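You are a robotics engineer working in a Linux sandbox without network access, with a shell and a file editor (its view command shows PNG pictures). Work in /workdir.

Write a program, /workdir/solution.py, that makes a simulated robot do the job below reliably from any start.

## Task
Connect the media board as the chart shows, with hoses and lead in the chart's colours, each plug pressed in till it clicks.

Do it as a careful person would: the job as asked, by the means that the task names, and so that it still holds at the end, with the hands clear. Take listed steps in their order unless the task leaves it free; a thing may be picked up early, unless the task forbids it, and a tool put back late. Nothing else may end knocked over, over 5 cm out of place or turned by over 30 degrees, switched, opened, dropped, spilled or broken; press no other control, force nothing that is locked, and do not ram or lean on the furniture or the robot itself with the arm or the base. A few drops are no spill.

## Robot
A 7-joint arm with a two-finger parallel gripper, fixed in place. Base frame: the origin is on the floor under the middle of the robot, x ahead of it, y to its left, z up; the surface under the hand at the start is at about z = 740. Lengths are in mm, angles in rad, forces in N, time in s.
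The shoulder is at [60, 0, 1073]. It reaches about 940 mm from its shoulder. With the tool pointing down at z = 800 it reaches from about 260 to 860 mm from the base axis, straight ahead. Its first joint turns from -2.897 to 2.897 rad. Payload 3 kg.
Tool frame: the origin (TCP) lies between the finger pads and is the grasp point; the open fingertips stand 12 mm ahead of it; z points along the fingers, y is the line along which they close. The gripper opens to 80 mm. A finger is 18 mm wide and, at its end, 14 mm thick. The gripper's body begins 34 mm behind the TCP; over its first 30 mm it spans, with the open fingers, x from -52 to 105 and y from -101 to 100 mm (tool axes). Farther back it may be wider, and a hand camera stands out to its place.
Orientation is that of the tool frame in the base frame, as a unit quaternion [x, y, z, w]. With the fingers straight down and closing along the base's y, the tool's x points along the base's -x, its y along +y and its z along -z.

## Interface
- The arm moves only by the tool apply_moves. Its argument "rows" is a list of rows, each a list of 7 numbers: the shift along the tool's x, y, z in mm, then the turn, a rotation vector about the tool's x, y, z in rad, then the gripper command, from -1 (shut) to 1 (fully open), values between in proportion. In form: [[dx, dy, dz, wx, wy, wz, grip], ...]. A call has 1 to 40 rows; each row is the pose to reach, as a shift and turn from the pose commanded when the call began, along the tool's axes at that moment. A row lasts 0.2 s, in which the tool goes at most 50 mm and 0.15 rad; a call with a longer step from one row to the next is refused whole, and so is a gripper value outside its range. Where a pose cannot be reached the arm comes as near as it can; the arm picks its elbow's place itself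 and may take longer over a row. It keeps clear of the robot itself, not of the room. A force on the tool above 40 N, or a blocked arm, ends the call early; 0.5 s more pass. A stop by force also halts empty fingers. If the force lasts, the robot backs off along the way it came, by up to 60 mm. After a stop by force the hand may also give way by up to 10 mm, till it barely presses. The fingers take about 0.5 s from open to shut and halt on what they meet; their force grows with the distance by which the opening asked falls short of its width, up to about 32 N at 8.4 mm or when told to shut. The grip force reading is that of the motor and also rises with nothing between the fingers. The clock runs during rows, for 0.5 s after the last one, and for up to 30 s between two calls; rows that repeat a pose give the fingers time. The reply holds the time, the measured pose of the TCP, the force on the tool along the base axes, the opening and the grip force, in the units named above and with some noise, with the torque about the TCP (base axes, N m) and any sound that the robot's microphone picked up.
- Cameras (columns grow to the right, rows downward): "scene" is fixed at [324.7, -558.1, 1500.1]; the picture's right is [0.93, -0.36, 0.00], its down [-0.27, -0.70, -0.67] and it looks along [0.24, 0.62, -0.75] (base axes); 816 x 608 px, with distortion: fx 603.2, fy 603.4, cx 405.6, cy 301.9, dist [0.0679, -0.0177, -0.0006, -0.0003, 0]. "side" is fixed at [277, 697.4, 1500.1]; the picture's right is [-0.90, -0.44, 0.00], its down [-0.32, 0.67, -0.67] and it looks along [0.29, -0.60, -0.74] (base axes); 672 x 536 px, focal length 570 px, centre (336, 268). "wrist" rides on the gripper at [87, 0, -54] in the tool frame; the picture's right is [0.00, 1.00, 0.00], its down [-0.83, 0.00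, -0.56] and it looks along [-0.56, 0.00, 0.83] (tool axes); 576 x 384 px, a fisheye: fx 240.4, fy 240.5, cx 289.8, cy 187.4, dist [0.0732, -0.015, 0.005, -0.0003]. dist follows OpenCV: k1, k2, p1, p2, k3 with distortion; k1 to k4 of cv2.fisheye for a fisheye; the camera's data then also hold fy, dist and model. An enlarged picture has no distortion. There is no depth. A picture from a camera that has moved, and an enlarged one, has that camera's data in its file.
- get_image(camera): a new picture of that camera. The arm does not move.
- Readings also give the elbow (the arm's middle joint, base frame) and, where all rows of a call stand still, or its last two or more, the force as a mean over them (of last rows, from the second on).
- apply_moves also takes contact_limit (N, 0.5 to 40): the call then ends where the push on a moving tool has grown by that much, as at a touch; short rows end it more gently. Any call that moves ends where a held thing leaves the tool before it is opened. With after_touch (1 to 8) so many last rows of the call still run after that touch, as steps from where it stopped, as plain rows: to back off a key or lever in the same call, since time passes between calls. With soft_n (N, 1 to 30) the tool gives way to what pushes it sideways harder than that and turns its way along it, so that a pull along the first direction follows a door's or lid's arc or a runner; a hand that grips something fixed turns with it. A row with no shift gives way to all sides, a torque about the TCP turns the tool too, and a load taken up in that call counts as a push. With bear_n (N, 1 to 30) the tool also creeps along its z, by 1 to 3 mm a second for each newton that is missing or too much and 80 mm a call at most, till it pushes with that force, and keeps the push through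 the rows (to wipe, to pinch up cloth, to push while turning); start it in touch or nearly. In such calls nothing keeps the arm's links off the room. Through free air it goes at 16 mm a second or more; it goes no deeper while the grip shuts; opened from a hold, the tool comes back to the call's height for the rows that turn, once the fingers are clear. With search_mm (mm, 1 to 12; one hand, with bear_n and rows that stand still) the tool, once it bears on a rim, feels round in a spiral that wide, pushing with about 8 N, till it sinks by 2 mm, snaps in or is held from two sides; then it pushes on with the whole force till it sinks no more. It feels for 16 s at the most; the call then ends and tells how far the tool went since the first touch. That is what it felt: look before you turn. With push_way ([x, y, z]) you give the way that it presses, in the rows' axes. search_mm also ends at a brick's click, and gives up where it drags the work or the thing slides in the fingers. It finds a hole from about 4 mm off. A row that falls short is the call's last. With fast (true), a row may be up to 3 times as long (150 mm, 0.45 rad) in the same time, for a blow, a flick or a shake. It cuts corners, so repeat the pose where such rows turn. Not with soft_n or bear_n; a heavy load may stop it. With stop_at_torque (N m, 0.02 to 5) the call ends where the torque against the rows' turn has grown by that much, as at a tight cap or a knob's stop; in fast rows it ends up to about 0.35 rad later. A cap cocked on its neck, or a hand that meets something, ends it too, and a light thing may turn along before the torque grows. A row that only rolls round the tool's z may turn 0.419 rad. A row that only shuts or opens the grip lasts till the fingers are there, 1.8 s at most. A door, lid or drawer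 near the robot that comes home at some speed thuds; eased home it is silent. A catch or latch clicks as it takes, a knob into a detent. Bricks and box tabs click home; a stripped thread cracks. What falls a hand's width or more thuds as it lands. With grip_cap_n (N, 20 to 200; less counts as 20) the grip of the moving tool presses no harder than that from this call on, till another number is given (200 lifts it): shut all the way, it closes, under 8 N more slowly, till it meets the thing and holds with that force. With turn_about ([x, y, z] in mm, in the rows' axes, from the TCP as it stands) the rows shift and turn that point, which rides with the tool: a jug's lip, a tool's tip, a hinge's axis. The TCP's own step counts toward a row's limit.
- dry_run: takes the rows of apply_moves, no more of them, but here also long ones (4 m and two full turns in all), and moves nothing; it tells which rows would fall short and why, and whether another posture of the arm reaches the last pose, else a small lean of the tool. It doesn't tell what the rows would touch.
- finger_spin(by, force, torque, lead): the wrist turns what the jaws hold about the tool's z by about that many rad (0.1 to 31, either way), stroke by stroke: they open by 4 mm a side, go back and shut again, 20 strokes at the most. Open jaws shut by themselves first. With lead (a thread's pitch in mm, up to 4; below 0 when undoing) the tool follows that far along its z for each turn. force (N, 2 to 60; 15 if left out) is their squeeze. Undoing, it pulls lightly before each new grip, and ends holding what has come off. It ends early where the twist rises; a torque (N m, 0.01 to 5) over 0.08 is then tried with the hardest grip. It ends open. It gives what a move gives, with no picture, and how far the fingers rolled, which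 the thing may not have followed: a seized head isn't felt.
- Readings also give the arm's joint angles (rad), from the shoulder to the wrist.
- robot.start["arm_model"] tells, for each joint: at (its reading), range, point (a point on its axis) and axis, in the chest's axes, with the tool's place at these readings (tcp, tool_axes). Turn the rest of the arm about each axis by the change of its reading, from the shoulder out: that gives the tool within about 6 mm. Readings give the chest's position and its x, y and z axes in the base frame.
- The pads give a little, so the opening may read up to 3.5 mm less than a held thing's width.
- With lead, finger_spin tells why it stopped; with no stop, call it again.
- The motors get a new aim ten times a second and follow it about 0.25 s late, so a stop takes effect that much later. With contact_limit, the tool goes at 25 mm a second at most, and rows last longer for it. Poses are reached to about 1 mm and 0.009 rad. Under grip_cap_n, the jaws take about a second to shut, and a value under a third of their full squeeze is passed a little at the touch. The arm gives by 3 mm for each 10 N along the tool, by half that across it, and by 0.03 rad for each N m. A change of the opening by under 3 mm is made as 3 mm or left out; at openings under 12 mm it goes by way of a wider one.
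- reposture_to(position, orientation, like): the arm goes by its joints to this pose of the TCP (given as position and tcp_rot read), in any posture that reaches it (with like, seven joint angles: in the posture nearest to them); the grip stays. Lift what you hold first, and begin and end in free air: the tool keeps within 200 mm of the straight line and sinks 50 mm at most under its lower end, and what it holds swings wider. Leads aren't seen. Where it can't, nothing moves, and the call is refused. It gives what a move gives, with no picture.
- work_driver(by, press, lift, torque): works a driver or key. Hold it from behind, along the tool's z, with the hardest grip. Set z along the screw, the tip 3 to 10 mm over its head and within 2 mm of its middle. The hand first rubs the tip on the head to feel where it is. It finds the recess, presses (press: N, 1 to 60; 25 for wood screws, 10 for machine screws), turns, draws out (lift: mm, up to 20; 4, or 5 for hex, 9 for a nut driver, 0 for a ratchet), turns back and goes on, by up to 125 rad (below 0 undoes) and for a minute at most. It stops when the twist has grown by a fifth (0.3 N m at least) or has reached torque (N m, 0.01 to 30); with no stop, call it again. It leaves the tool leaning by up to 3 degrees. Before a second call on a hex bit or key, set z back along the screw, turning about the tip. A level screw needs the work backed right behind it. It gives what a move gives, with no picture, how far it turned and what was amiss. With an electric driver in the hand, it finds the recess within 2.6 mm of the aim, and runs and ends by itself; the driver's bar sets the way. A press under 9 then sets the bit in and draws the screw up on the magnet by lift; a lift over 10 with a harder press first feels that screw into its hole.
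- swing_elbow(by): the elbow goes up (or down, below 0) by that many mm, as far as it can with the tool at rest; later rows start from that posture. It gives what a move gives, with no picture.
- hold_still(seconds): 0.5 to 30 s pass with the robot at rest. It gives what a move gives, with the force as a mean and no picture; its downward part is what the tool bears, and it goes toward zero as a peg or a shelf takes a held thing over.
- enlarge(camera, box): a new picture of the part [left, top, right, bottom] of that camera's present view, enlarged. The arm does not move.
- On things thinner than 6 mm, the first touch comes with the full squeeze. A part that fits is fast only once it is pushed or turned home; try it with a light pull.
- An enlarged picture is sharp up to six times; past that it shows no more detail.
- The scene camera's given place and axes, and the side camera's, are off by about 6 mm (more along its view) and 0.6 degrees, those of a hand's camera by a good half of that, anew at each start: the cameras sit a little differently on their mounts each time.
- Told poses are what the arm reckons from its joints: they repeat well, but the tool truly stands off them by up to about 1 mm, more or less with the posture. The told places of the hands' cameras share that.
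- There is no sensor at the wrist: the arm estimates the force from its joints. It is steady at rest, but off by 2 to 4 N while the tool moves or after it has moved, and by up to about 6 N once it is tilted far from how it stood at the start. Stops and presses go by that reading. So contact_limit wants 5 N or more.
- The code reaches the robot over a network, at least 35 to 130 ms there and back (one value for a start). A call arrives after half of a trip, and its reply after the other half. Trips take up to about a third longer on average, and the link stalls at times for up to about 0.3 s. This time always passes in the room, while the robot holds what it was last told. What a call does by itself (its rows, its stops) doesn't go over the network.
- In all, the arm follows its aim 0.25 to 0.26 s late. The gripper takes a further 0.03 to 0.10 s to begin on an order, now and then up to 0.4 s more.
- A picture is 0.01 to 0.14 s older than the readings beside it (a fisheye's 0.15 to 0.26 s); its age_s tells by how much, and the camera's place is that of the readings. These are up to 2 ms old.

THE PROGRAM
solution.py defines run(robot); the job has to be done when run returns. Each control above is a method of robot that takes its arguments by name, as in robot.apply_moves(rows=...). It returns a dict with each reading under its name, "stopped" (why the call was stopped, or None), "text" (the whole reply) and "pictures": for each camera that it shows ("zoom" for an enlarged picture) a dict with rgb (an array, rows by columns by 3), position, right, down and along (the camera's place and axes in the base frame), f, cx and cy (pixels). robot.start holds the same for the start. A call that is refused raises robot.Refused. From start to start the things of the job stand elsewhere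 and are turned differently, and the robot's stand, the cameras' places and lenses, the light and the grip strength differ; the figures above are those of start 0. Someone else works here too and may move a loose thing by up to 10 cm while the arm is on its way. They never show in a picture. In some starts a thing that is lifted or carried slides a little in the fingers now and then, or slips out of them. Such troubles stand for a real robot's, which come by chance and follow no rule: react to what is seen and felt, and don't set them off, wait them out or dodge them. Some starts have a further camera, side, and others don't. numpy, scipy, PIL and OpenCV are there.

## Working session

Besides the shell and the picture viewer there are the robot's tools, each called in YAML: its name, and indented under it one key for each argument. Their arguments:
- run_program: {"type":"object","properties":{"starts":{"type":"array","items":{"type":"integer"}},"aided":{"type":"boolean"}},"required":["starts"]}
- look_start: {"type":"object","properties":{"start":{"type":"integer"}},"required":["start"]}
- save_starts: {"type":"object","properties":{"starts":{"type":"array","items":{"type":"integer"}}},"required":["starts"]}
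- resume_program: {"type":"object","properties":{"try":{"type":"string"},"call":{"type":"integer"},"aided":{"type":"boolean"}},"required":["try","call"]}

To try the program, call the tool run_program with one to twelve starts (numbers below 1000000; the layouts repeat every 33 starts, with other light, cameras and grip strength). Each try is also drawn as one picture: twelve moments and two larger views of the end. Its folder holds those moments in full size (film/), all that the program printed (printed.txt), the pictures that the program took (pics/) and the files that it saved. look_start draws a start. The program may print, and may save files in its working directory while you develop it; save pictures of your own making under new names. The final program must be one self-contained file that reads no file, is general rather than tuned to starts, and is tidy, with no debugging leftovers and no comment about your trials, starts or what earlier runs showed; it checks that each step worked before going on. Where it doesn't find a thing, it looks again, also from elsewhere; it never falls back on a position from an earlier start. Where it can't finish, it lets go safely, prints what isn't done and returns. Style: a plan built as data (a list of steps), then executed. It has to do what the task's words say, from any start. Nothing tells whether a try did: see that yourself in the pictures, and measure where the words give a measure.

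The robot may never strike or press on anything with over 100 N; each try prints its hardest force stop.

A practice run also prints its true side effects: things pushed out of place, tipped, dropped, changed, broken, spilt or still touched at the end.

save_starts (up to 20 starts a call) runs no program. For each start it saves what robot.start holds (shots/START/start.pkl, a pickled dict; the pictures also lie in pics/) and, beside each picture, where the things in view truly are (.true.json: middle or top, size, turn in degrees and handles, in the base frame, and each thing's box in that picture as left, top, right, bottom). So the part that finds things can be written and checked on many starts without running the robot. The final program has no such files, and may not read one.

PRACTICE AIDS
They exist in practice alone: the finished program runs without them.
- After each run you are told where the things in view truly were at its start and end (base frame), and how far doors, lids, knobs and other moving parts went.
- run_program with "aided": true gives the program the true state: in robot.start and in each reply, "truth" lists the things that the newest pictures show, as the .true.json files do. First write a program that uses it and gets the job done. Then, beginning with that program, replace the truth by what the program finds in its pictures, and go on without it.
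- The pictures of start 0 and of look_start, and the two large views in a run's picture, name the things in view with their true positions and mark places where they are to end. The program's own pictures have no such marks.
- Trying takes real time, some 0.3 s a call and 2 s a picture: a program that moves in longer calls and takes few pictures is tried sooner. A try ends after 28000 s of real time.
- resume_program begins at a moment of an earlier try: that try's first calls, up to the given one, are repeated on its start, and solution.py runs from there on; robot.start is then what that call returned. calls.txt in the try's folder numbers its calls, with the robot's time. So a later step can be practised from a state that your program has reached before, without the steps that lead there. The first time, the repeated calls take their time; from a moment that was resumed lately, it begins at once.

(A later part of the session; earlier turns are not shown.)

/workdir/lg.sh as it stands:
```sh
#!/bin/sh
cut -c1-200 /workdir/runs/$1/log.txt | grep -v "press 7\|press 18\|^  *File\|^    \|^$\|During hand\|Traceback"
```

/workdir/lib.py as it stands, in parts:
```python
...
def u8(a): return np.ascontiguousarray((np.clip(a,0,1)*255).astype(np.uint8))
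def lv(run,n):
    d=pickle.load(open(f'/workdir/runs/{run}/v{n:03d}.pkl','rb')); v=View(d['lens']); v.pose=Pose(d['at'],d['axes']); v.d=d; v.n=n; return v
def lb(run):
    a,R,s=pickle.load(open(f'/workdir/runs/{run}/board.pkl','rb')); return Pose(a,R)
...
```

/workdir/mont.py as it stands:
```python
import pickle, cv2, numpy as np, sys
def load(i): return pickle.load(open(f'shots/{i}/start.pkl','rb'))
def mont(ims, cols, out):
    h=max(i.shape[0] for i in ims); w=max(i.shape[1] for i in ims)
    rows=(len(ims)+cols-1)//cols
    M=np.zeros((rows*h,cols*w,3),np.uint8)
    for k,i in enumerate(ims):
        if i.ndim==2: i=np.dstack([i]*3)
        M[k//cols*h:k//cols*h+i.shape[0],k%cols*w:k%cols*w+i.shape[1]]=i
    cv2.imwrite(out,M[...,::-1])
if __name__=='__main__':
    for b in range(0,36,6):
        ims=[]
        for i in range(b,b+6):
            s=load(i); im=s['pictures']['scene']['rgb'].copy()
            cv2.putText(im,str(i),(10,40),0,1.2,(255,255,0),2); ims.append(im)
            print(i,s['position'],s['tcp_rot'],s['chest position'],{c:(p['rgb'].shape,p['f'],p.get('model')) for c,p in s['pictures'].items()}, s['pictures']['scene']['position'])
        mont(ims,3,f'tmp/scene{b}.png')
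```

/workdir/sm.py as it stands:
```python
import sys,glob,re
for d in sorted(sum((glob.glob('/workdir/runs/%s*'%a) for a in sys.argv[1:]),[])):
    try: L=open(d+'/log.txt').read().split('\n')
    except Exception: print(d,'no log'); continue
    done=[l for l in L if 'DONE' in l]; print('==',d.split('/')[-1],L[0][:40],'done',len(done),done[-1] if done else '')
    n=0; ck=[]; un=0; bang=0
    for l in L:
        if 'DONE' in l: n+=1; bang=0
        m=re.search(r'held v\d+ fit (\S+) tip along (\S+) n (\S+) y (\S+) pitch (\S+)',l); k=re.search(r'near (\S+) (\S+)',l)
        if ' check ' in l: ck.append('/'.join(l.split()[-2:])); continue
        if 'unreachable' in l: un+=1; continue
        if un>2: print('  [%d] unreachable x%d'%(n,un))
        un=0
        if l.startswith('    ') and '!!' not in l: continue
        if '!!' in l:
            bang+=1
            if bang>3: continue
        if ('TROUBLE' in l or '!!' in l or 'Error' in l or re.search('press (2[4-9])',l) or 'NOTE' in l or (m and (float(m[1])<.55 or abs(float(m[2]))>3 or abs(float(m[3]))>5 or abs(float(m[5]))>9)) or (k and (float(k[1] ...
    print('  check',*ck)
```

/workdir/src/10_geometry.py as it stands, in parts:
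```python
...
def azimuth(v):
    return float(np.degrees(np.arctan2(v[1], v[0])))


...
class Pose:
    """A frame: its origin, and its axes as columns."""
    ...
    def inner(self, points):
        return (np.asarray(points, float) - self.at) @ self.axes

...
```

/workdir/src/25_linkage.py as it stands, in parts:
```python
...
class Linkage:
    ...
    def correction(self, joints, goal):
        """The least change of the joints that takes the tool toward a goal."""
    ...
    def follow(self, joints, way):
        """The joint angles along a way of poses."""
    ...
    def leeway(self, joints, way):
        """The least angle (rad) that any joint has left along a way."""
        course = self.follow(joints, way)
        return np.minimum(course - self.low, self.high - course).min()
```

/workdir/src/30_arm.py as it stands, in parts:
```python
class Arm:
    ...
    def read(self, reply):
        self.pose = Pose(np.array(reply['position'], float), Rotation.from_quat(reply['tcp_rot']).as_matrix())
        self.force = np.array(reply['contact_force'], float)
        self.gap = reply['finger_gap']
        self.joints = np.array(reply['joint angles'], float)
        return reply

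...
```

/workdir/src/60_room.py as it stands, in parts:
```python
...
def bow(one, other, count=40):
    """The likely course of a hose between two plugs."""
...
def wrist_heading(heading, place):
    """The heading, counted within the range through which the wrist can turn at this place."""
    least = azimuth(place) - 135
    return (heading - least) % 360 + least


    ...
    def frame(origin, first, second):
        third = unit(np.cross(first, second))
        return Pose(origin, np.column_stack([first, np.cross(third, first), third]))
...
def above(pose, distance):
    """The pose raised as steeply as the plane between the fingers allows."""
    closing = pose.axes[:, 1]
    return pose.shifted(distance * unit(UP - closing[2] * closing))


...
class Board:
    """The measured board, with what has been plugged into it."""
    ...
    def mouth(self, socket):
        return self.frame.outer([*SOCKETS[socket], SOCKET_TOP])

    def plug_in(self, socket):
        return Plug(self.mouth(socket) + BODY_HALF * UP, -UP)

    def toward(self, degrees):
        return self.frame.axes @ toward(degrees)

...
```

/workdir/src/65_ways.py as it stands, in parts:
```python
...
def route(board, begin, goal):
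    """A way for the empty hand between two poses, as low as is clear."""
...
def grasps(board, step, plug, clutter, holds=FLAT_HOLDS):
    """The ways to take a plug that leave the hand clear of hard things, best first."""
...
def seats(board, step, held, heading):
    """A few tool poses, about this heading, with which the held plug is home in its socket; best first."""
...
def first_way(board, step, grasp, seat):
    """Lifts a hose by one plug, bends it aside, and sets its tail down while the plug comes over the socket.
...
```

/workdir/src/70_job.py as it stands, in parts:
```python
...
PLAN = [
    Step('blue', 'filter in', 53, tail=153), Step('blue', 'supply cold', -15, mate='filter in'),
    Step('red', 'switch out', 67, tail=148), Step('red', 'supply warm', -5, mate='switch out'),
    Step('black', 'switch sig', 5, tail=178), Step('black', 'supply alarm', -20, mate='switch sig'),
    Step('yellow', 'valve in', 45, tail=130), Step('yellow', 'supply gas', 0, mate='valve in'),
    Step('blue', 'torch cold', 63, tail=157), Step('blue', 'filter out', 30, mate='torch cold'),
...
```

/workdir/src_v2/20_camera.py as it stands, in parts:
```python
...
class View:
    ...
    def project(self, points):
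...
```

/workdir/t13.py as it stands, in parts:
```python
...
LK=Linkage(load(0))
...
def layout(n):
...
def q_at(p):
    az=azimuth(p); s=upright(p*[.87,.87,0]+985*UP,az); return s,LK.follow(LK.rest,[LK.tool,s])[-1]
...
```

```bash
cd /workdir && cat > t14.py <<'EOF'
from t13 import *
def raised(q,pose):
    for _ in range(25):
        q=q.copy(); q[2]*=0.75; q=q+LK.correction(q,pose); q=q+LK.correction(q,pose)
    return q
def ev(n):
    c,PL=layout(n); txt='%2d %s'%(n,c[:2]); B=Board(Pose(c,np.eye(3))); none=np.zeros((0,3))
    for step in PLAN[:8]:
        if not step.mate and step.colour!='black':
            P=[p for col,p in PL if col==step.colour and B.frame.inner(p.at-150*p.axis)[1]>40]
            o=[]
            for p in sorted(P,key=lambda p:-p.at[1]):
                G=grasps(B,step,p,none); t='(%d,%d)'%tuple(B.frame.inner(p.at)[:2])
                if not G: o.append(t+'nograsp'); continue
                g=G[0]; s,q=q_at(p.at); seat=seats(B,step,g.held,step.heading)[0]
                w=first_way(B,step,g,seat)[:-6]
                q1=LK.follow(q,[*route(B,s,above(g.pose,70))])[-1]; q2=raised(q1,above(g.pose,70))
                o.append(t+'c%d %.2f/%.2f'%(g.cost,*[LK.leeway(k,[above(g.pose,70),g.pose,*w]) for k in (q1,q2)]))
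            txt+=' | '+step.colour[0]+' '+' '.join(o)
        B.seated[step.socket]=1
        if step.mate: B.hoses[step.mate]=bow(B.plug_in(step.mate),B.plug_in(step.socket))
    return txt
if __name__=='__main__':
    for r in mp.Pool(2).imap(ev,[int(a) for a in sys.argv[1:]] or range(33)): print(r)
EOF
time python3 t14.py
```

```text
 0 [745.  90.] | b (-108,343)c13 0.74/0.83 (-116,44)c28 0.79/0.79 | r (-248,359)c13 -0.28/-0.16 (-273,61)c7 0.81/0.81 | y (-178,366)c13 0.01/-0.22 (-218,70)c7 0.81/0.81
 1 [695. 140.] | b (-138,358)c12 0.68/0.75 (-151,59)c7 0.75/0.75 | r (-252,349)c12 0.70/0.69 (-236,50)c8 0.73/0.73 | y (-199,336)c12 0.75/0.75 (-189,37)c8 0.75/0.75
 2 [795. 140.] | b (-59,327)nograsp (-158,45)nograsp | r (-253,349)c12 0.72/0.82 (-259,50)c7 0.87/0.89 | y (-195,355)c12 0.68/0.80 (-207,56)c7 0.86/0.87
 3 [695. 140.] | b (-77,440)c13 -0.06/-0.64 (-113,143)nograsp | r (-268,375)c13 -0.33/-0.20 (-265,76)c8 0.73/0.73 | y (-205,315)c12 0.72/0.72 (-201,16)c8 0.75/0.75
 4 [795.  90.] | b (-140,363)c12 0.69/0.75 (-132,64)c13 0.85/0.85 | r (-246,346)c12 0.84/0.87 (-255,47)c7 0.88/0.89 | y (-197,345)c12 0.80/0.85 (-187,47)c8 0.85/0.85
 5 [695.  40.] | b (-83,327)c32 0.53/0.55 (-151,35)nograsp | r (-252,333)c12 0.52/0.52 (-245,34)c8 0.61/0.61 | y (-199,368)c12 0.61/0.62 (-213,69)c7 0.61/0.62
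 6 [695. 140.] | b (-168,331)c15 0.71/0.72 (-171,32)c14 0.71/0.71 | r (-274,348)c13 -0.38/-0.37 (-257,50)c8 0.73/0.73 | y (-233,329)c12 0.69/0.68 (-217,30)c8 0.75/0.75
 7 [745. 140.] | b (-76,313)nograsp (-131,19)nograsp | r (-245,363)c13 0.08/0.02 (-262,64)c7 0.84/0.84 | y (-128,371)c13 0.16/-0.24 (-192,79)c7 0.82/0.82
 8 [745. 190.] | b (-122,352)c12 0.60/0.69 (-119,53)c14 0.77/0.78 | r (-258,359)c13 0.17/0.06 (-270,60)c7 0.86/0.87 | y (-223,315)c12 0.76/0.84 (-194,17)c8 0.83/0.83
 9 [795. 140.] | b (-55,346)nograsp (-164,68)c14 0.66/0.67 | r (-271,334)c12 0.79/0.86 (-267,35)c8 0.87/0.89 | y (-189,304)c16 0.78/0.79 (-121,13)c28 0.79/0.79
10 [745. 140.] | b (-151,361)c12 0.68/0.80 (-157,62)c9 0.87/0.87 | r (-264,324)c13 -0.20/-0.05 (-276,25)c7 0.84/0.84 | y (-227,357)c12 0.65/0.81 (-233,58)c7 0.81/0.81
11 [795. 190.] | b (-153,312)c18 0.62/0.73 (-147,13)nograsp | r (-256,307)c12 0.74/0.84 (-247,8)c8 0.89/0.91 | y (-219,330)c12 0.68/0.80 (-210,31)c8 0.86/0.87
12 [695. 240.] | b (-163,317)c17 0.63/0.75 (-134,19)c28 0.81/0.81 | r (-272,355)c13 0.19/0.05 (-247,57)c8 0.85/0.85 | y (-208,370)c13 0.08/-0.38 (-189,72)c8 0.83/0.83
13 [795.  90.] | b (-161,334)c12 0.75/0.81 (-124,37)c8 0.84/0.84 | r (-265,356)c12 0.85/0.88 (-249,57)c8 0.87/0.88 | y (-198,349)c12 0.80/0.85 (-189,51)c8 0.85/0.85
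14 [695. 140.] | b (-169,344)c12 0.74/0.75 (-171,45)c8 0.75/0.75 | r (-262,341)c13 -1.65/-1.93 (-248,42)c8 0.73/0.73 | y (-220,312)c12 0.69/0.69 (-206,13)c8 0.75/0.75
15 [795. 140.] | b (-147,352)c12 0.63/0.70 (-123,54)c9 0.74/0.74 | r (-236,319)c12 0.79/0.87 (-235,20)c8 0.87/0.88 | y (-200,313)c12 0.78/0.86 (-169,16)c14 0.85/0.86
16 [695.  90.] | b (-120,373)c13 -0.02/-0.31 (-155,76)c13 0.65/0.65 | r (-256,361)c13 -1.13/-1.09 (-260,62)c8 0.66/0.66 | y (-218,311)c12 0.63/0.63 (-199,12)c8 0.68/0.68
17 [745. 240.] | b (-155,308)c18 0.62/0.74 (-108,13)nograsp | r (-227,285)c13 0.14/-0.09 (-246,-14)c7 0.87/0.89 | y (-198,365)c13 0.21/-0.23 (-229,67)c7 0.80/0.82
18 [795.  40.] | b (-56,357)c19 -0.03/-0.42 (-163,77)c13 0.77/0.78 | r (-274,344)c12 0.80/0.81 (-274,45)c8 0.86/0.85 | y (-211,345)c12 0.83/0.83 (-234,47)c7 0.83/0.83
19 [695. 140.] | b (-104,361)c14 0.19/-1.27 (-207,80)c7 0.75/0.75 | r (-304,363)c13 -0.37/-0.25 (-297,64)c8 0.73/0.73 | y (-248,369)c13 -0.34/-0.22 (-247,70)c8 0.75/0.75
20 [795. 140.] | b (-93,324)c26 0.55/0.66 (-137,28)nograsp | r (-250,371)c13 0.01/-0.29 (-268,72)c7 0.87/0.89 | y (-199,334)c12 0.74/0.84 (-190,35)c8 0.86/0.87
21 [795.  90.] | b (-110,410)c12 0.55/0.61 (-114,111)nograsp | r (-243,404)c13 -4.10/-4.10 (-262,106)c7 0.88/0.89 | y (-199,358)c12 0.78/0.85 (-173,61)c8 0.85/0.85
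22 [745.  90.] | b (-77,338)nograsp (-110,41)nograsp | r (-267,354)c12 0.76/0.76 (-246,56)c8 0.81/0.81 | y (-190,265)c12 0.81/0.81 (-168,-33)c28 0.75/0.75
23 [695. 240.] | b (-45,295)nograsp (-56,-4)nograsp | r (-214,289)c13 0.07/-0.18 (-205,-10)c8 0.83/0.83 | y (-156,305)c25 0.54/0.72 (-153,6)nograsp
24 [745. 190.] | b (-101,321)c30 -4.22/-4.15 (-140,25)nograsp | r (-265,325)c13 0.00/-0.13 (-260,26)c8 0.86/0.87 | y (-197,324)c12 0.67/0.81 (-205,25)c7 0.83/0.83
25 [695.  90.] | b (-130,322)c17 0.64/0.65 (-117,23)nograsp | r (-274,369)c12 0.64/0.64 (-247,71)c8 0.66/0.66 | y (-219,367)c12 0.68/0.68 (-210,69)c8 0.68/0.68
26 [745.  40.] | b (-143,392)c12 0.77/0.77 (-167,94)c16 0.73/0.73 | r (-257,383)c12 0.73/0.73 (-263,84)c7 0.75/0.75 | y (-187,424)c12 0.74/0.77 (-207,126)c7 0.77/0.77
27 [745. 240.] | b (-139,354)c12 0.53/0.62 (-131,55)c8 0.67/0.68 | r (-249,341)c13 0.28/0.16 (-274,43)c7 0.87/0.89 | y (-174,364)c13 0.18/-0.28 (-214,68)c7 0.77/0.79
28 [795.  90.] | b (-92,363)c12 0.60/0.68 (-145,69)c7 0.74/0.74 | r (-251,330)c12 0.85/0.88 (-252,31)c8 0.88/0.89 | y (-187,333)c12 0.80/0.85 (-182,34)c8 0.85/0.85
29 [745. 140.] | b (-158,375)c12 0.69/0.79 (-115,81)c28 0.82/0.82 | r (-262,355)c13 -4.07/-4.07 (-261,56)c8 0.84/0.84 | y (-207,288)c11 0.82/0.81 (-168,-9)c15 0.81/0.81
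30 [795. 140.] | b (-145,337)c12 0.65/0.72 (-119,39)c14 0.79/0.79 | r (-270,375)c13 -4.15/-4.14 (-273,76)c8 0.87/0.89 | y (-183,358)c13 -0.06/-0.51 (-221,61)c7 0.86/0.87
31 [745.  90.] | b (-87,367)c13 -0.06/-0.52 (-152,75)c7 0.82/0.82 | r (-276,327)c12 0.70/0.71 (-276,28)c8 0.77/0.76 | y (-223,358)c12 0.78/0.78 (-227,59)c8 0.81/0.81
32 [695. 140.] | b (-122,359)c12 0.70/0.75 (-121,60)c12 0.75/0.75 | r (-249,376)c13 -0.33/-0.31 (-244,77)c8 0.73/0.73 | y (-202,337)c12 0.70/0.74 (-206,38)c8 0.75/0.75
real	0m36.882s
user	1m9.920s
sys	0m0.444s
```

```bash
cd /workdir && cp -r src src_v3 && python3 - <<'EOF'
import re
p='src/60_room.py'; s=open(p).read()
s=s.replace("least = azimuth(place) - 135","least = azimuth(place) - 175")
open(p,'w').write(s)
EOF
python3 t14.py | sed -e 's/([-0-9]*,[-0-9]*)c[0-9]* 0\.[5-9][0-9]\/0\.[5-9][0-9]/./g'
```

```text
 0 [745.  90.] | b . . | r . . | y . .
 1 [695. 140.] | b . . | r . . | y . .
 2 [795. 140.] | b (-59,327)nograsp (-158,45)nograsp | r . . | y . .
 3 [695. 140.] | b . (-113,143)nograsp | r (-268,375)c12 0.18/0.28 . | y . .
 4 [795.  90.] | b . . | r . . | y . .
 5 [695.  40.] | b . (-151,35)nograsp | r . . | y . .
 6 [695. 140.] | b . . | r . . | y . .
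 7 [745. 140.] | b (-76,313)nograsp (-131,19)nograsp | r (-245,363)c12 0.46/0.81 . | y . .
 8 [745. 190.] | b . . | r (-258,359)c12 0.42/0.76 . | y . .
 9 [795. 140.] | b (-55,346)nograsp . | r . . | y . .
10 [745. 140.] | b . . | r . . | y . .
11 [795. 190.] | b . (-147,13)nograsp | r . . | y . .
12 [695. 240.] | b . . | r (-272,355)c12 0.42/0.77 . | y . .
13 [795.  90.] | b . . | r . . | y . .
14 [695. 140.] | b . . | r . . | y . .
15 [795. 140.] | b . . | r . . | y . .
16 [695.  90.] | b . . | r . . | y . .
17 [745. 240.] | b . (-108,13)nograsp | r . . | y (-198,365)c12 0.49/0.66 .
18 [795.  40.] | b . . | r . . | y . .
19 [695. 140.] | b (-104,361)c14 0.27/-0.03 . | r (-304,363)c12 -3.49/0.71 . | y (-248,369)c12 -3.50/-3.50 .
20 [795. 140.] | b . (-137,28)nograsp | r . . | y . .
21 [795.  90.] | b . (-114,111)nograsp | r . . | y . .
22 [745.  90.] | b (-77,338)nograsp (-110,41)nograsp | r . . | y . .
23 [695. 240.] | b (-45,295)nograsp (-56,-4)nograsp | r . . | y . (-153,6)nograsp
24 [745. 190.] | b (-101,321)c29 0.45/0.57 (-140,25)nograsp | r . . | y . .
25 [695.  90.] | b . (-117,23)nograsp | r . . | y . .
26 [745.  40.] | b . . | r . . | y . .
27 [745. 240.] | b . . | r (-249,341)c12 0.39/0.59 . | y (-174,364)c12 0.45/0.63 .
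28 [795.  90.] | b . . | r . . | y . .
29 [745. 140.] | b . . | r . . | y . .
30 [795. 140.] | b . . | r . . | y . .
31 [745.  90.] | b . . | r . . | y . .
32 [695. 140.] | b . . | r (-249,376)c12 0.30/0.74 . | y . .
```

```bash
cd /workdir && python3 sm.py 025_start2 025_start6 025_start11| cut -c1-200; for s in 2 23; do ./lg.sh 025_start$s | grep -A70 "DONE supply gas" | grep -B70 "DONE torch cold" | grep -v '!!\|unw' | cut -c1-150; done
```

```text
== 025_start11  22.6 board [795.4 191.6 740.2] [0.4 1.9 done 14 545.7 DONE valve out wall 643 call 416
  [8]    !! 323.6 apply_moves stopped in row 4: the force on the tool changed by as much as was asked; the commanded pose now lies on the row's line, as far along as the tool g
  [8] 323.6 TROUBLE torch cold the hand was stopped on its way 22.8
  [11]    !! 466.1 apply_moves stopped in row 3: the force on the tool changed by as much as was asked; the commanded pose now lies on the row's line, as far along as the tool g
  check 0.39/-1.5 0.38/-1.0 0.4/-1.5 0.47/-2.5 0.38/-3.0 0.5/0.5 0.37/-0.5 0.35/-0.5 0.38/-3.0 0.36/0.0 0.41/-1.0 0.3/-0.5 0.45/1.0 0.5/1.0
== 025_start2  23.0 board [794.1 139.4 739.7] [1.4 0.7 done 14 603.6 DONE valve out wall 744 call 448
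  [4] 194.4 near 0.73 110 96 65
  [4] 201.7 TROUBLE switch sig its plug had to be drawn clear first 13.4
  [5] 284.1  press 24 0 1.5 [ -0.   -0.2 -14.6] [-1.2 -0.6  1.4] [-4.9 -0.9 16.1] 13.9 ['heard: snap']
  [7] 347.4  held v51 fit 0.58 tip along 1.4 n -5.3 y 0.3 pitch -9.1 gap 14.3 [ 0.8  0.8 -0.5  1.8 -0.4  0.   1. ]
  [8] 378.9 near 0.66 104 70 90
  [8] 385.6 TROUBLE torch cold its plug had to be drawn clear first 13.8
  [10]    !! 500.0 apply_moves stopped in row 2: the force on the tool passed its limit at 40 N (the readings are from after the stop); the commanded pose is now the measured on
  [12] 561.4  held v80 fit 0.63 tip along 4.1 n -6.6 y 0.0 pitch -8.9 gap 13.8 [-0.9  0.9  0.8  2.  -0.2  0.1 -0.9]
  check 0.41/-1.5 0.29/-2.5 0.36/-3.0 0.41/-3.0 0.39/-3.0 0.49/1.0 0.4/-1.5 0.37/-0.5 0.48/-3.0 0.34/-1.0 0.44/-2.0 0.39/-0.5 0.49/0.5 0.52/1.0
== 025_start23  22.3 board [744.3 187.8 740.1] [-7.2  1 done 14 563.8 DONE valve out wall 653 call 416
  [1]  85.0  held v14 fit 0.53 tip along 1.6 n 1.4 y -0.3 pitch -3.5 gap 14.5 [ 0.9  1.1 -0.5  1.3 -0.3  0.4  1.2]
  [4] 190.8 near 0.72 58 92 65
  [4] 198.3 TROUBLE switch sig its plug had to be drawn clear first 14.1
  [12] 524.9  held v71 fit 0.58 tip along 3.3 n -2.1 y -0.3 pitch -7.0 gap 14.3 [-0.2  0.5  0.2  2.1  1.4  0.3 -2. ]
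  [13]    !! 562.4 apply_moves None ['out of reach, approached as far as the arm can: row 1 (row 1: joint 6 at its end (1 is at the shoulder); short by 28.0 mm and 0.0 rad)']
  check 0.46/-3.0 0.4/-0.5 0.43/-1.5 0.47/0.5 0.41/-3.0 0.55/1.0 0.42/-1.0 0.32/-2.0 0.51/-1.0 0.37/-0.5 0.44/-2.0 0.37/-0.5 0.46/-0.5 0.52/0.5
== 025_start24  21.4 board [745.1 191.9 740.2] [-0.5  0 done 14 716.1 DONE valve out wall 860 call 555
  [1] 104.8 TROUBLE supply cold the plug did not click 14.1
  [2] unreachable x4
  [7] 357.7  held v54 fit 0.62 tip along 3.7 n -2.6 y 0.7 pitch -6.9 gap 13.8 [ 1.1  0.8 -0.6  1.9 -0.2  0.   0.9]
  [8] unreachable x3
  [8] 394.1 near 0.52 30 -96 46
  [8]    !! 404.0 apply_moves None ['out of reach, approached as far as the arm can: row 17 (row 17: joint 7 at its end (1 is at the shoulder); short by 7.0 mm and 0.052 rad)']
  [8]    !! 405.5 apply_moves None ['out of reach, approached as far as the arm can: row 1 (row 1: joint 7 at its end (1 is at the shoulder); short by 14.0 mm and 0.105 rad)']
  [8]    !! 406.3 apply_moves None ['out of reach, approached as far as the arm can: row 1 (row 1: joint 7 at its end (1 is at the shoulder); short by 15.0 mm and 0.105 rad)']
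  [8] 413.1 TROUBLE torch cold the arm could not reach 14.1
  [8] 449.1 near 0.59 92 -96 46
  [8] 466.5 TROUBLE torch cold the arm could not reach 13.8
  [8] 505.6 near 0.69 110 -96 46
  [13]    !! 709.5 apply_moves None ['out of reach, approached as far as the arm can: row 1 (row 1: joint 6 at its end (1 is at the shoulder); short by 3.0 mm and 0.0 rad)']
  [13]    !! 710.4 apply_moves None ['out of reach, approached as far as the arm can: row 2 (row 2: joint 6 at its end (1 is at the shoulder); short by 5.0 mm and 0.0 rad)']
  check 0.44/-3.0 0.42/0.0 0.45/-1.0 0.44/1.0 0.44/-1.0 0.58/1.0 0.38/-1.0 0.35/-2.0 0.46/-2.5 0.33/-1.0 0.41/-2.0 0.33/0.0 0.5/0.5 0.47/-1.0
== 025_start6  22.3 board [695.4 141.7 740.2] [0.1 3.9 done 14 515.2 DONE valve out wall 623 call 386
  [3] 146.9  held v24 fit 0.62 tip along 0.5 n -5.1 y 1.0 pitch -11.9 gap 14.0 [ 1.1  0.9 -0.7  1.9  0.4  0.   0.5]
  [3] 153.2  held v25 fit 0.61 tip along -1.0 n 5.8 y 0.5 pitch 5.8 gap 13.6 [ 1.3  1.  -0.8  1.9  0.4 -0.2  0.6]
  [4]    !! 184.1 apply_moves stopped in row 3: the force on the tool changed by as much as was asked; the commanded pose now lies on the row's line, as far along as the tool g
  check 0.4/-1.0 0.4/0.0 0.41/-2.0 0.41/1.5 0.44/-0.5 0.55/1.0 0.42/-1.0 0.41/-1.5 0.48/-3.0 0.33/-1.0 0.42/-2.0 0.4/-1.0 0.55/1.0 0.51/0.0
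357.6 DONE supply gas wall 455 call 265
364.8  plugs blue [52, 53] 
364.8 costs []
369.7  plugs blue [54, 55] 0.61 [-157.9   45.7    7. ] -109 1
369.7 costs []
374.6  plugs blue [56, 57] 0.63 [-59.1 325.4   6.6] 67 -1
374.6 costs []
374.6  unreachable approach None 8 would fall short: row 6, 7 (row 6: joint 7 at its end (1 is at the shoulder); short by 2.0 mm and 0.14 rad; another
374.6 plan [-0.   0.6  0.3  2.2 -0.3  0.5 -0.9]
378.9  plugs blue [54, 55, 58] 0.65 [-157.3   46.5    6.5] -109 0
378.9 near 0.66 104 70 90
382.8  down err [-0.4 -0.5  0.2] [-0.6  0.4 -0.8] [] [ 0.1  0.7  0.2  2.  -0.4  0.4 -0.6]
385.6 TROUBLE torch cold its plug had to be drawn clear first 13.8
397.2  plugs blue [59, 60] 
397.2 costs []
401.9  plugs blue [61, 62] 0.63 [-203.1    5.4    7. ] -107 0
401.9 costs [8, 10, 13, 14, 16, 19]
401.9 plan [-0.6  1.1  0.7  1.3  0.2  0.7 -1.5]
406.7  plugs blue [61, 62, 63] 0.67 [-203.1    5.1    7. ] -106 0
406.7 near 0.66 8 73 40
410.4  down err [-0.5 -0.6  0.5] [ 1.4  2.  -0.5] [] [ 0.3  0.9  0.3  1.6 -0.8  1.5 -0.4]
425.5  held v64 fit 0.64 tip along -1.3 n 0.4 y -0.8 pitch -0.2 gap 13.9 [-0.6  1.1  0.7  1.3  0.1  0.7 -1.5]
425.5 seat 63 [-0. -0.] [6.1 9.3] 173.0
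432.2  press 22 0 0 [  0.5   0.8 -13.6] [-0.2 -0.6 -0.2] [-3.8  2.3 15.5] 13.9 ['heard: snap']
435.8 DONE torch cold wall 542 call 323
352.5 DONE supply gas wall 419 call 264
360.6  plugs blue [52, 53] 0.67 [-204.4 -446.     8.8] -96 -3
360.6 costs [8, 10, 14, 14, 16, 19]
360.6 plan [-0.3  0.8  0.3  1.6  0.8  0.7 -1.8]
366.0  plugs blue [52, 53, 54] 0.69 [-202.9 -447.     6.1] -98 0
366.0 near 0.69 8 84 40
369.9  down err [ 0.4  0.4 -0.2] [-0.6  0.4  1.9] [] [-0.1  0.7 -0.2  2.1 -1.3  0.8 -0.5]
385.3  held v55 fit 0.64 tip along -0.5 n -1.3 y -1.0 pitch -0.2 gap 14.1 [-0.3  0.8  0.3  1.6  0.8  0.7 -1.8]
385.3 seat 63 [-0.  0.] [5.8 8.9] 171.0
392.2  press 22 0 0 [ -0.    0.4 -15. ] [ 0.  -0.9 -0.1] [-1.6  1.8 12.6] 14.1 ['heard: snap']
395.6 DONE torch cold wall 466 call 290
```

```bash
cd /workdir && cut -c1-170 runs/025_start24/log.txt | grep -A48 "DONE filter in" | head -48; echo; cut -c1-170 runs/025_start24/log.txt | grep -A22 "DONE torch warm"; cut -c1-170 runs/025_start6/log.txt | grep -A18 "DONE switch out"
```

```text
 67.4 DONE filter in wall 75 call 48
 71.8  plugs blue [13, 14] 0.63 [-101.9  158.5   22.4] 155 -56 | 0.39 [-96.1 169.3   5.5] -158 2 | 0.36 [-33.2  74.3  37.6] -145 2 | 0.33 [-93.5 143.2  64.7] 34 -10
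 71.8 costs [18, 18, 19, 19, 20, 20]
 71.8 plan [ 0.7  1.  -0.3  1.3 -0.6  0.5  1.3]
 75.2  plugs blue [13, 14, 15] 0.65 [-101.8  158.5   22.5] 155 -56
 75.2 near 0.61 18 -14 37
 78.6  down err [-0.1 -0.7 -0.1] [ 1.3  0.7 -1.3] [] [ 0.4  0.8  0.2  1.8 -0.2  0.5  0.9]
 82.5  held v16 fit 0.65 tip along -0.2 n 1.3 y 1.0 pitch -1.6 gap 14.4 [ 0.7  1.  -0.3  1.3 -0.5  0.5  1.3]
 82.5 seat -15 [-0.  0.] [7.  6.3] inf
 86.0  press 7 0 0 [ 0.4  0.4 -0.5] [-0.3 -0.3  0.5] [-3.3 -2.2  9. ] 14.4 []
 87.6  press 18 0 0 [ 1.8  0.4 -1.6] [-0.7 -1.   0.6] [-3.5 -6.9 25.5] 14.4 []
 90.7  held v17 fit 0.65 tip along -0.5 n -2.1 y 0.4 pitch -4.6 gap 14.4 [ 0.7  1.  -0.3  1.3 -0.6  0.4  1.3]
 90.7 seat -15 [-1.9  0.5] [5.8 2.6] inf
 94.2  press 7 0 0 [ 0.2  0.2 -0.8] [ 0.1 -0.2  0.2] [-1.1 -4.  11.1] 14.4 []
 96.7  held v18 fit 0.65 tip along -0.0 n 0.0 y 0.4 pitch -0.1 gap 14.4 [ 0.8  1.  -0.4  1.3 -0.6  0.4  1.4]
 96.7 seat -15 [-1.9  0.5] [5.8 2.4] inf
100.3  press 7 0 0 [ 0.1  0.1 -0.7] [-0.1 -0.5  0.3] [ 1.9 -2.8  9.7] 14.4 []
101.9  press 18 0 0 [ 2.4 -0.4 -2.3] [-0.2 -1.   0.5] [ 2.3 -8.6 23.7] 14.1 []
104.8 TROUBLE supply cold the plug did not click 14.1
116.3  plugs blue [19, 20] 0.64 [-101.6  161.4   21.8] 156 -57 | 0.43 [-91.9 161.9   7. ] 168 -6 | 0.37 [-25.6  71.1  30.4] -98 -38 | 0.32 [-98.5  84.8  66.1] -16 -63
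116.3 costs [39, 41, 42, 42, 42, 43]
116.3 plan [ 0.8  1.1 -0.4  1.3 -0.3  0.4  1.2]
119.5  plugs blue [19, 20, 21] 0.67 [-101.5  161.5   21.8] 156 -57
119.5 near 0.65 39 2 37
123.2  down err [-0.3  0.   0.6] [ 0.7  0.4 -1.1] [] [0.3 0.8 0.3 1.9 0.  0.3 0.4]
127.2  held v22 fit 0.68 tip along -0.5 n 0.3 y 1.2 pitch -4.3 gap 14.1 [ 0.8  1.1 -0.4  1.3 -0.3  0.5  1.2]
127.2 seat -15 [-0. -0.] [6.4 2.5] inf
130.8  press 7 0 0 [-0.1  0.2 -1. ] [ 0.  -0.7  0.3] [-1.4 -2.9  7.9] 14.1 []
132.4  press 18 0 0 [ 1.2  0.9 -1.4] [-0.  -1.2  0.6] [-3.8 -7.6 26.7] 14.1 []
135.5  held v23 fit 0.66 tip along -0.3 n -1.4 y -0.3 pitch -2.8 gap 14.1 [ 0.9  1.1 -0.5  1.3 -0.4  0.4  1.3]
135.5 seat 21 [-0.  0.] [5.8 8.5] inf
139.8  press 7 0 0 [ 1.4 -0.2 -3. ] [-0.1 -0.9 -0.2] [ 5.3 -1.   4.8] 14.1 []
141.4  press 18 0 0 [ 0.9 -0.2 -8.2] [-0.1 -1.2 -0. ] [ 0.9 -6.  13.8] 14.1 []
142.6  press 22 0 0 [  1.2  -0.3 -12.8] [-0.1 -1.2 -0. ] [ 3.8 -3.1 14.5] 14.1 ['heard: snap']
146.1 DONE supply cold wall 189 call 123
150.5  plugs red [24, 25] 0.71 [-265.   324.6    6.2] 90 -2
150.5 costs [13, 16, 19, 19, 20, 20]
150.5  unreachable way 0.12 32 leeway 0.11
150.5  unreachable way 0.12 32 leeway 0.10
150.5  unreachable way 0.12 32 leeway 0.10
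150.5  unreachable way 0.12 32 leeway 0.11
155.9  plugs red [26, 27] 0.70 [-151.6  -46.7    8.3] 88 -1 | 0.68 [-260.    26.8    6.4] -89 0
155.9 costs [8, 11, 14, 14, 15, 15]
155.9 plan [-0.3  0.8  0.6  1.8  0.6  0.3 -1.6]
160.5  plugs red [26, 27, 28] 0.68 [-261.1   26.4    8.5] -89 -1
160.5 near 0.64 8 91 40
164.3  down err [-0.3  0.4  0.8] [-0.2 -4.5 -0.5] [] [ 0.3  0.8  0.4  1.9 -0.9  1.4 -0.2]
177.6  held v29 fit 0.66 tip along 0.2 n -0.3 y 0.4 pitch -1.2 gap 13.8 [-0.3  0.8  0.6  1.8  0.5  0.3 -1.6]

684.3 DONE torch warm wall 822 call 527
688.8 unwind [-0.4 -0.1  0.8  2.4  0.1  0.8  0.2]
690.9 unwound [ 0.4 -0.1  0.1  2.4  0.   0.8  0.2]
690.9  plugs yellow [94, 95] 0.72 [-140.3  -31.2   19.1] 133 -47 | 0.50 [-68.5 -31.8  47.3] 120 -3 | 0.48 [-88.4 -53.7  48.2] 1 -15 | 0.45 [-75.5 -48.5  33.2] 85 -39
690.9 costs [17, 18, 18, 18, 18, 18]
690.9 plan [ 0.   0.6  0.3  2.2  0.4 -0.3 -0.5]
694.9  plugs yellow [94, 95, 96] 0.74 [-140.1  -31.2   19.2] 133 -47
694.9 near 0.68 17 -28 37
698.6  down err [ 0.4 -0.1  0. ] [ 1.4  0.3 -1. ] [] [0.2 0.6 0.1 2.2 0.7 0.3 0.1]
703.0  held v97 fit 0.70 tip along 1.2 n -3.1 y 0.6 pitch -8.8 gap 13.8 [ 0.   0.6  0.3  2.2  0.4 -0.3 -0.5]
703.0 seat 3 [-0. -0.] [ 5.9 22. ] 25.0
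707.1  press 7 0 0 [ 0.4 -1.  -4.2] [ 0.4 -0.7  0.1] [ 3.3 -2.3  3.7] 13.8 []
708.7  press 18 0 0 [ 0.3 -0.9 -9.3] [ 0.3 -1.   0.2] [-3.2 -4.  15.7] 13.8 []
   !! 709.5 apply_moves None ['out of reach, approached as far as the arm can: row 1 (row 1: joint 6 at its end (1 is at the shoulder); short by 3.0 mm and 0.0 rad)']
709.5  press 22 0 0 [ 0.3 -0.9 -9.3] [ 0.3 -1.   0.2] [-3.3 -3.8 16. ] 13.8 ['out of reach, approached as far as the arm can: row 1 (row 1: joint 6 at its end (1 is at th
   !! 710.4 apply_moves None ['out of reach, approached as far as the arm can: row 2 (row 2: joint 6 at its end (1 is at the shoulder); short by 5.0 mm and 0.0 rad)']
710.4  press 23 -2 0 [ 0.3 -0.9 -9.5] [ 0.3 -1.   0.2] [-3.5 -4.  17.1] 13.8 ['out of reach, approached as far as the arm can: row 2 (row 2: joint 6 at its end (1 is at t
712.2  press 23 2 0 [  1.7  -1.  -13.1] [0.1 1.  0.2] [-4.1 -6.1 36.1] 13.8 ['heard: snap']
716.1 DONE valve out wall 860 call 555
722.3 check torch cold 0.44 -3.0
722.3 check filter out 0.42 0.0
722.3 check switch in 0.45 -1.0
722.3 check torch gas 0.44 1.0
131.0 DONE switch out wall 149 call 98
135.7  plugs red [21, 22] 0.70 [-173.7  132.8   20.5] 146 -47
135.7 costs [23, 23, 23, 23, 23, 23]
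135.7 plan [ 1.1  0.9 -0.7  1.9  0.2  0.   0.6]
138.6  plugs red [21, 22, 23] 0.73 [-173.4  132.4   21.1] 146 -47
138.6 near 0.68 23 -10 37
142.3  down err [ 0.4 -0.2 -0.4] [-1.6 -0.4  0.8] [] [ 0.6  0.5 -0.   2.3  1.1  0.3 -0.3]
146.9  held v24 fit 0.62 tip along 0.5 n -5.1 y 1.0 pitch -11.9 gap 14.0 [ 1.1  0.9 -0.7  1.9  0.4  0.   0.5]
146.9 seat -5 [ 0. -0.] [ 5.1 19.8] 38.0
150.7  press 7 0 0 [-0.6 -0.2 -0.8] [-0.2 -0.   0.2] [-3.7  1.1 11.1] 13.6 []
153.2  held v25 fit 0.61 tip along -1.0 n 5.8 y 0.5 pitch 5.8 gap 13.6 [ 1.3  1.  -0.8  1.9  0.4 -0.2  0.6]
153.2 seat -5 [-0. -0.] [ 7.2 22. ] 41.0
156.7  press 7 0 0 [ 0.9 -0.8 -4.1] [ 0.2 -0.2 -0.2] [-0.5  0.9  7.4] 13.6 []
158.2  press 18 0 0 [ 0.7 -0.8 -8.8] [-0.1 -0.6 -0.1] [-2.8 -0.9 17.8] 13.6 []
159.4  press 22 0 0 [  0.8  -0.7 -13. ] [-0.1 -0.5 -0.1] [-3.  -0.6 16.6] 13.6 ['heard: snap']
163.3 DONE supply warm wall 191 call 129
165.9 unwind [ 1.5  0.2 -0.9  2.2  0.2  0.9 -0.2]
168.2 unwound [ 0.6  0.1 -0.   2.2  0.   0.9 -0.1]
170.3  plugs black [26, 27] 
```

```bash
cd /workdir && cat > t15.py <<'EOF'
from lib import *
def show(run,n,socket,size=520):
    v=lv(run,n); B=Board(lb(run)); m=B.mouth(socket)
    im=u8(v.rgb); s=size/im.shape[0]; im=cv2.resize(im,None,fx=s,fy=s,interpolation=cv2.INTER_CUBIC)
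    for r in (4.3,8.7):
        P=np.array([m+r*toward(a) for a in range(0,361,10)])
        cv2.polylines(im,[(((v.project(P)+.5)*s-.5)*16).astype(np.int32)],False,(0,255,0),1,cv2.LINE_AA,4)
    return im
if __name__=='__main__':
    run,socket=sys.argv[1:3]
    ims=[show(run,int(n),socket) for n in sys.argv[3:]]
    cv2.imwrite('tmp/a.png',np.hstack(ims)[...,::-1])
EOF
python3 t15.py 025_start24 'supply cold' 16 18 23
```

```text
(no output)
```

View /workdir/tmp/a.png

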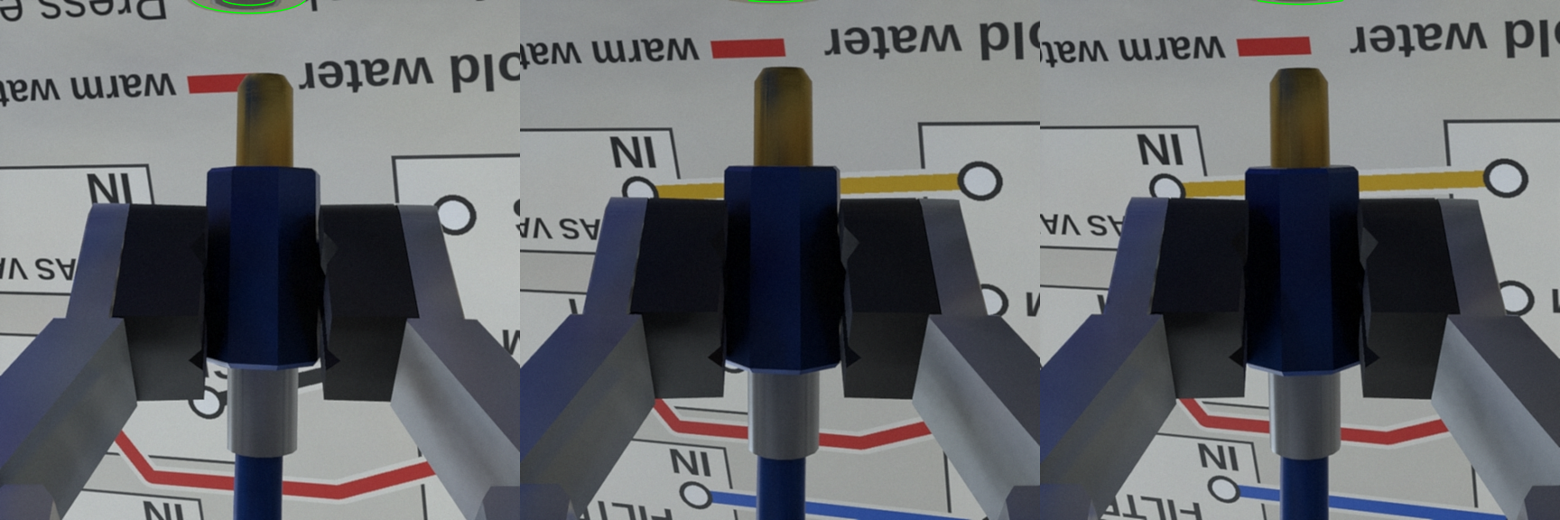

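```bash
cd /workdir && cat > t16.py <<'EOF'
import re,glob,sys,numpy as np,collections
np.set_printoptions(suppress=True,precision=1,linewidth=200)
R=[]
for d in sorted(sum((glob.glob('/workdir/runs/%s*'%a) for a in sys.argv[1:]),[])):
    n=0; cur=None
    for l in open(d+'/log.txt'):
        if 'DONE' in l: n+=1
        m=re.search(r'held v(\d+) fit (\S+) tip along (\S+) n (\S+) y (\S+) pitch (\S+) gap (\S+)',l)
        if m: cur=dict(d=d[-11:],n=n,h=[float(x) for x in m.groups()],P=[]); R.append(cur)
        m=re.search(r' seat (\S+) ',l)
        if m: cur['head']=float(m[1])
        m=re.search(r'press (\S+) (\S+) (\S+) \[(.*?)\] \[(.*?)\] \[(.*?)\]',l)
        if m: cur['P'].append((float(m[1]),np.array(m[4].split(),float),np.array(m[6].split(),float),'snap' in l))
R=[r for r in R if r['P']]
print(len(R),'presses',collections.Counter((len(r['P']),r['P'][-1][3]) for r in R))
print('first z',np.percentile([r['P'][0][1][2] for r in R],[0,5,25,50,75,90,95,100]))
for r in R:
    if r['P'][0][1][2]>-2.6 or not r['P'][-1][3]: print(r['d'],r['n'],np.array(r['h']),r['head'],[(p[1][2],p[2][2]) for p in r['P'][:3]],len(r['P']),r['P'][-1][3])
for n in range(14):
    S=[r for r in R if r['n']==n and r['P'][-1][3]]
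    E=[]
    for r in S:
        h=np.radians(r['head']); e=r['P'][0][1]; E.append([e[0]*np.cos(h)+e[1]*np.sin(h),-e[0]*np.sin(h)+e[1]*np.cos(h),r['P'][-1][1][2],len(r['P'])])
    if E: print(n,len(E),np.mean(E,0),np.std(E,0))
EOF
python3 t16.py 024 025 | sed 's/np.float64//g'
```

```text
90 presses Counter({(3, True): 49, (2, True): 13, (4, True): 10, (1, False): 9, (5, True): 5, (2, False): 3, (6, True): 1})
first z [-6.1 -5.  -4.6 -4.2 -3.8 -1.  -0.6  0.9]
025_start11 3 [22.   0.6  0.2 -1.9  0.4 -5.2 13.9] -5.0 [((-1.2), (10.2))] 1 False
025_start11 8 [50.   0.7 -0.   0.9 -0.4  1.1 13.9] 63.0 [((-0.7), (10.2))] 1 False
025_start11 8 [51.   0.7  0.1 -0.1 -0.3 -0.9 13.9] 63.0 [((-0.4), (13.2))] 1 False
025_start24 1 [16.   0.7 -0.2  1.3  1.  -1.6 14.4] -15.0 [((-0.5), (9.0)), ((-1.6), (25.5))] 2 False
025_start24 1 [17.   0.7 -0.5 -2.1  0.4 -4.6 14.4] -15.0 [((-0.8), (11.1))] 1 False
025_start24 1 [18.   0.7 -0.   0.   0.4 -0.1 14.4] -15.0 [((-0.7), (9.7)), ((-2.3), (23.7))] 2 False
025_start24 1 [22.   0.7 -0.5  0.3  1.2 -4.3 14.1] -15.0 [((-1.0), (7.9)), ((-1.4), (26.7))] 2 False
025_start24 3 [33.   0.6  0.7  0.6  1.8 -6.5 14.1] -5.0 [((-1.0), (10.1))] 1 False
025_start24 6 [48.   0.7 -1.   0.1  0.8  0.1 14.1] 45.0 [((0.7), (15.3))] 1 False
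025_start24 6 [49.   0.7 -0.  -0.   0.6  0.1 14.1] 45.0 [((0.9), (13.9))] 1 False
025_start24 12 [92.   0.7  1.8 -2.2  1.6 -6.3 14.1] 40.0 [((0.0), (15.2))] 1 False
/025_start6 3 [ 24.    0.6   0.5  -5.1   1.  -11.9  14. ] -5.0 [((-0.8), (11.1))] 1 False
0 6 [ -0.2   0.2 -13.7   2.8] [0.4 0.9 1.2 0.7]
1 6 [  0.5  -0.1 -13.9   3.5] [0.4 0.5 0.7 0.8]
2 6 [ -0.    0.1 -13.5   3. ] [0.6 0.3 0.8 0. ]
3 6 [  0.2  -0.1 -14.    3.7] [0.7 0.6 0.5 0.9]
4 6 [  0.    0.3 -13.5   2.8] [0.3 0.8 0.5 0.7]
5 6 [  0.2   0.1 -14.2   3.8] [0.5 0.7 0.5 1.1]
6 6 [  0.    0.3 -13.4   2.7] [0.7 0.9 0.8 0.5]
7 6 [  0.1  -0.2 -14.1   3.5] [0.5 0.8 0.3 0.8]
8 5 [  0.2   0.1 -13.4   2.8] [0.4 0.7 1.  0.4]
9 5 [  0.    0.1 -14.1   3.8] [0.4 0.8 0.8 0.4]
10 5 [  0.2   0.3 -13.4   2.8] [0.8 0.8 0.7 0.4]
11 5 [  0.3  -0.2 -13.5   2.8] [0.8 0.6 0.5 0.4]
12 5 [  0.3  -0.1 -13.4   2.4] [0.5 0.8 0.8 0.5]
13 5 [  0.4   0.3 -13.7   3.2] [0.7 0.7 0.5 1. ]
```

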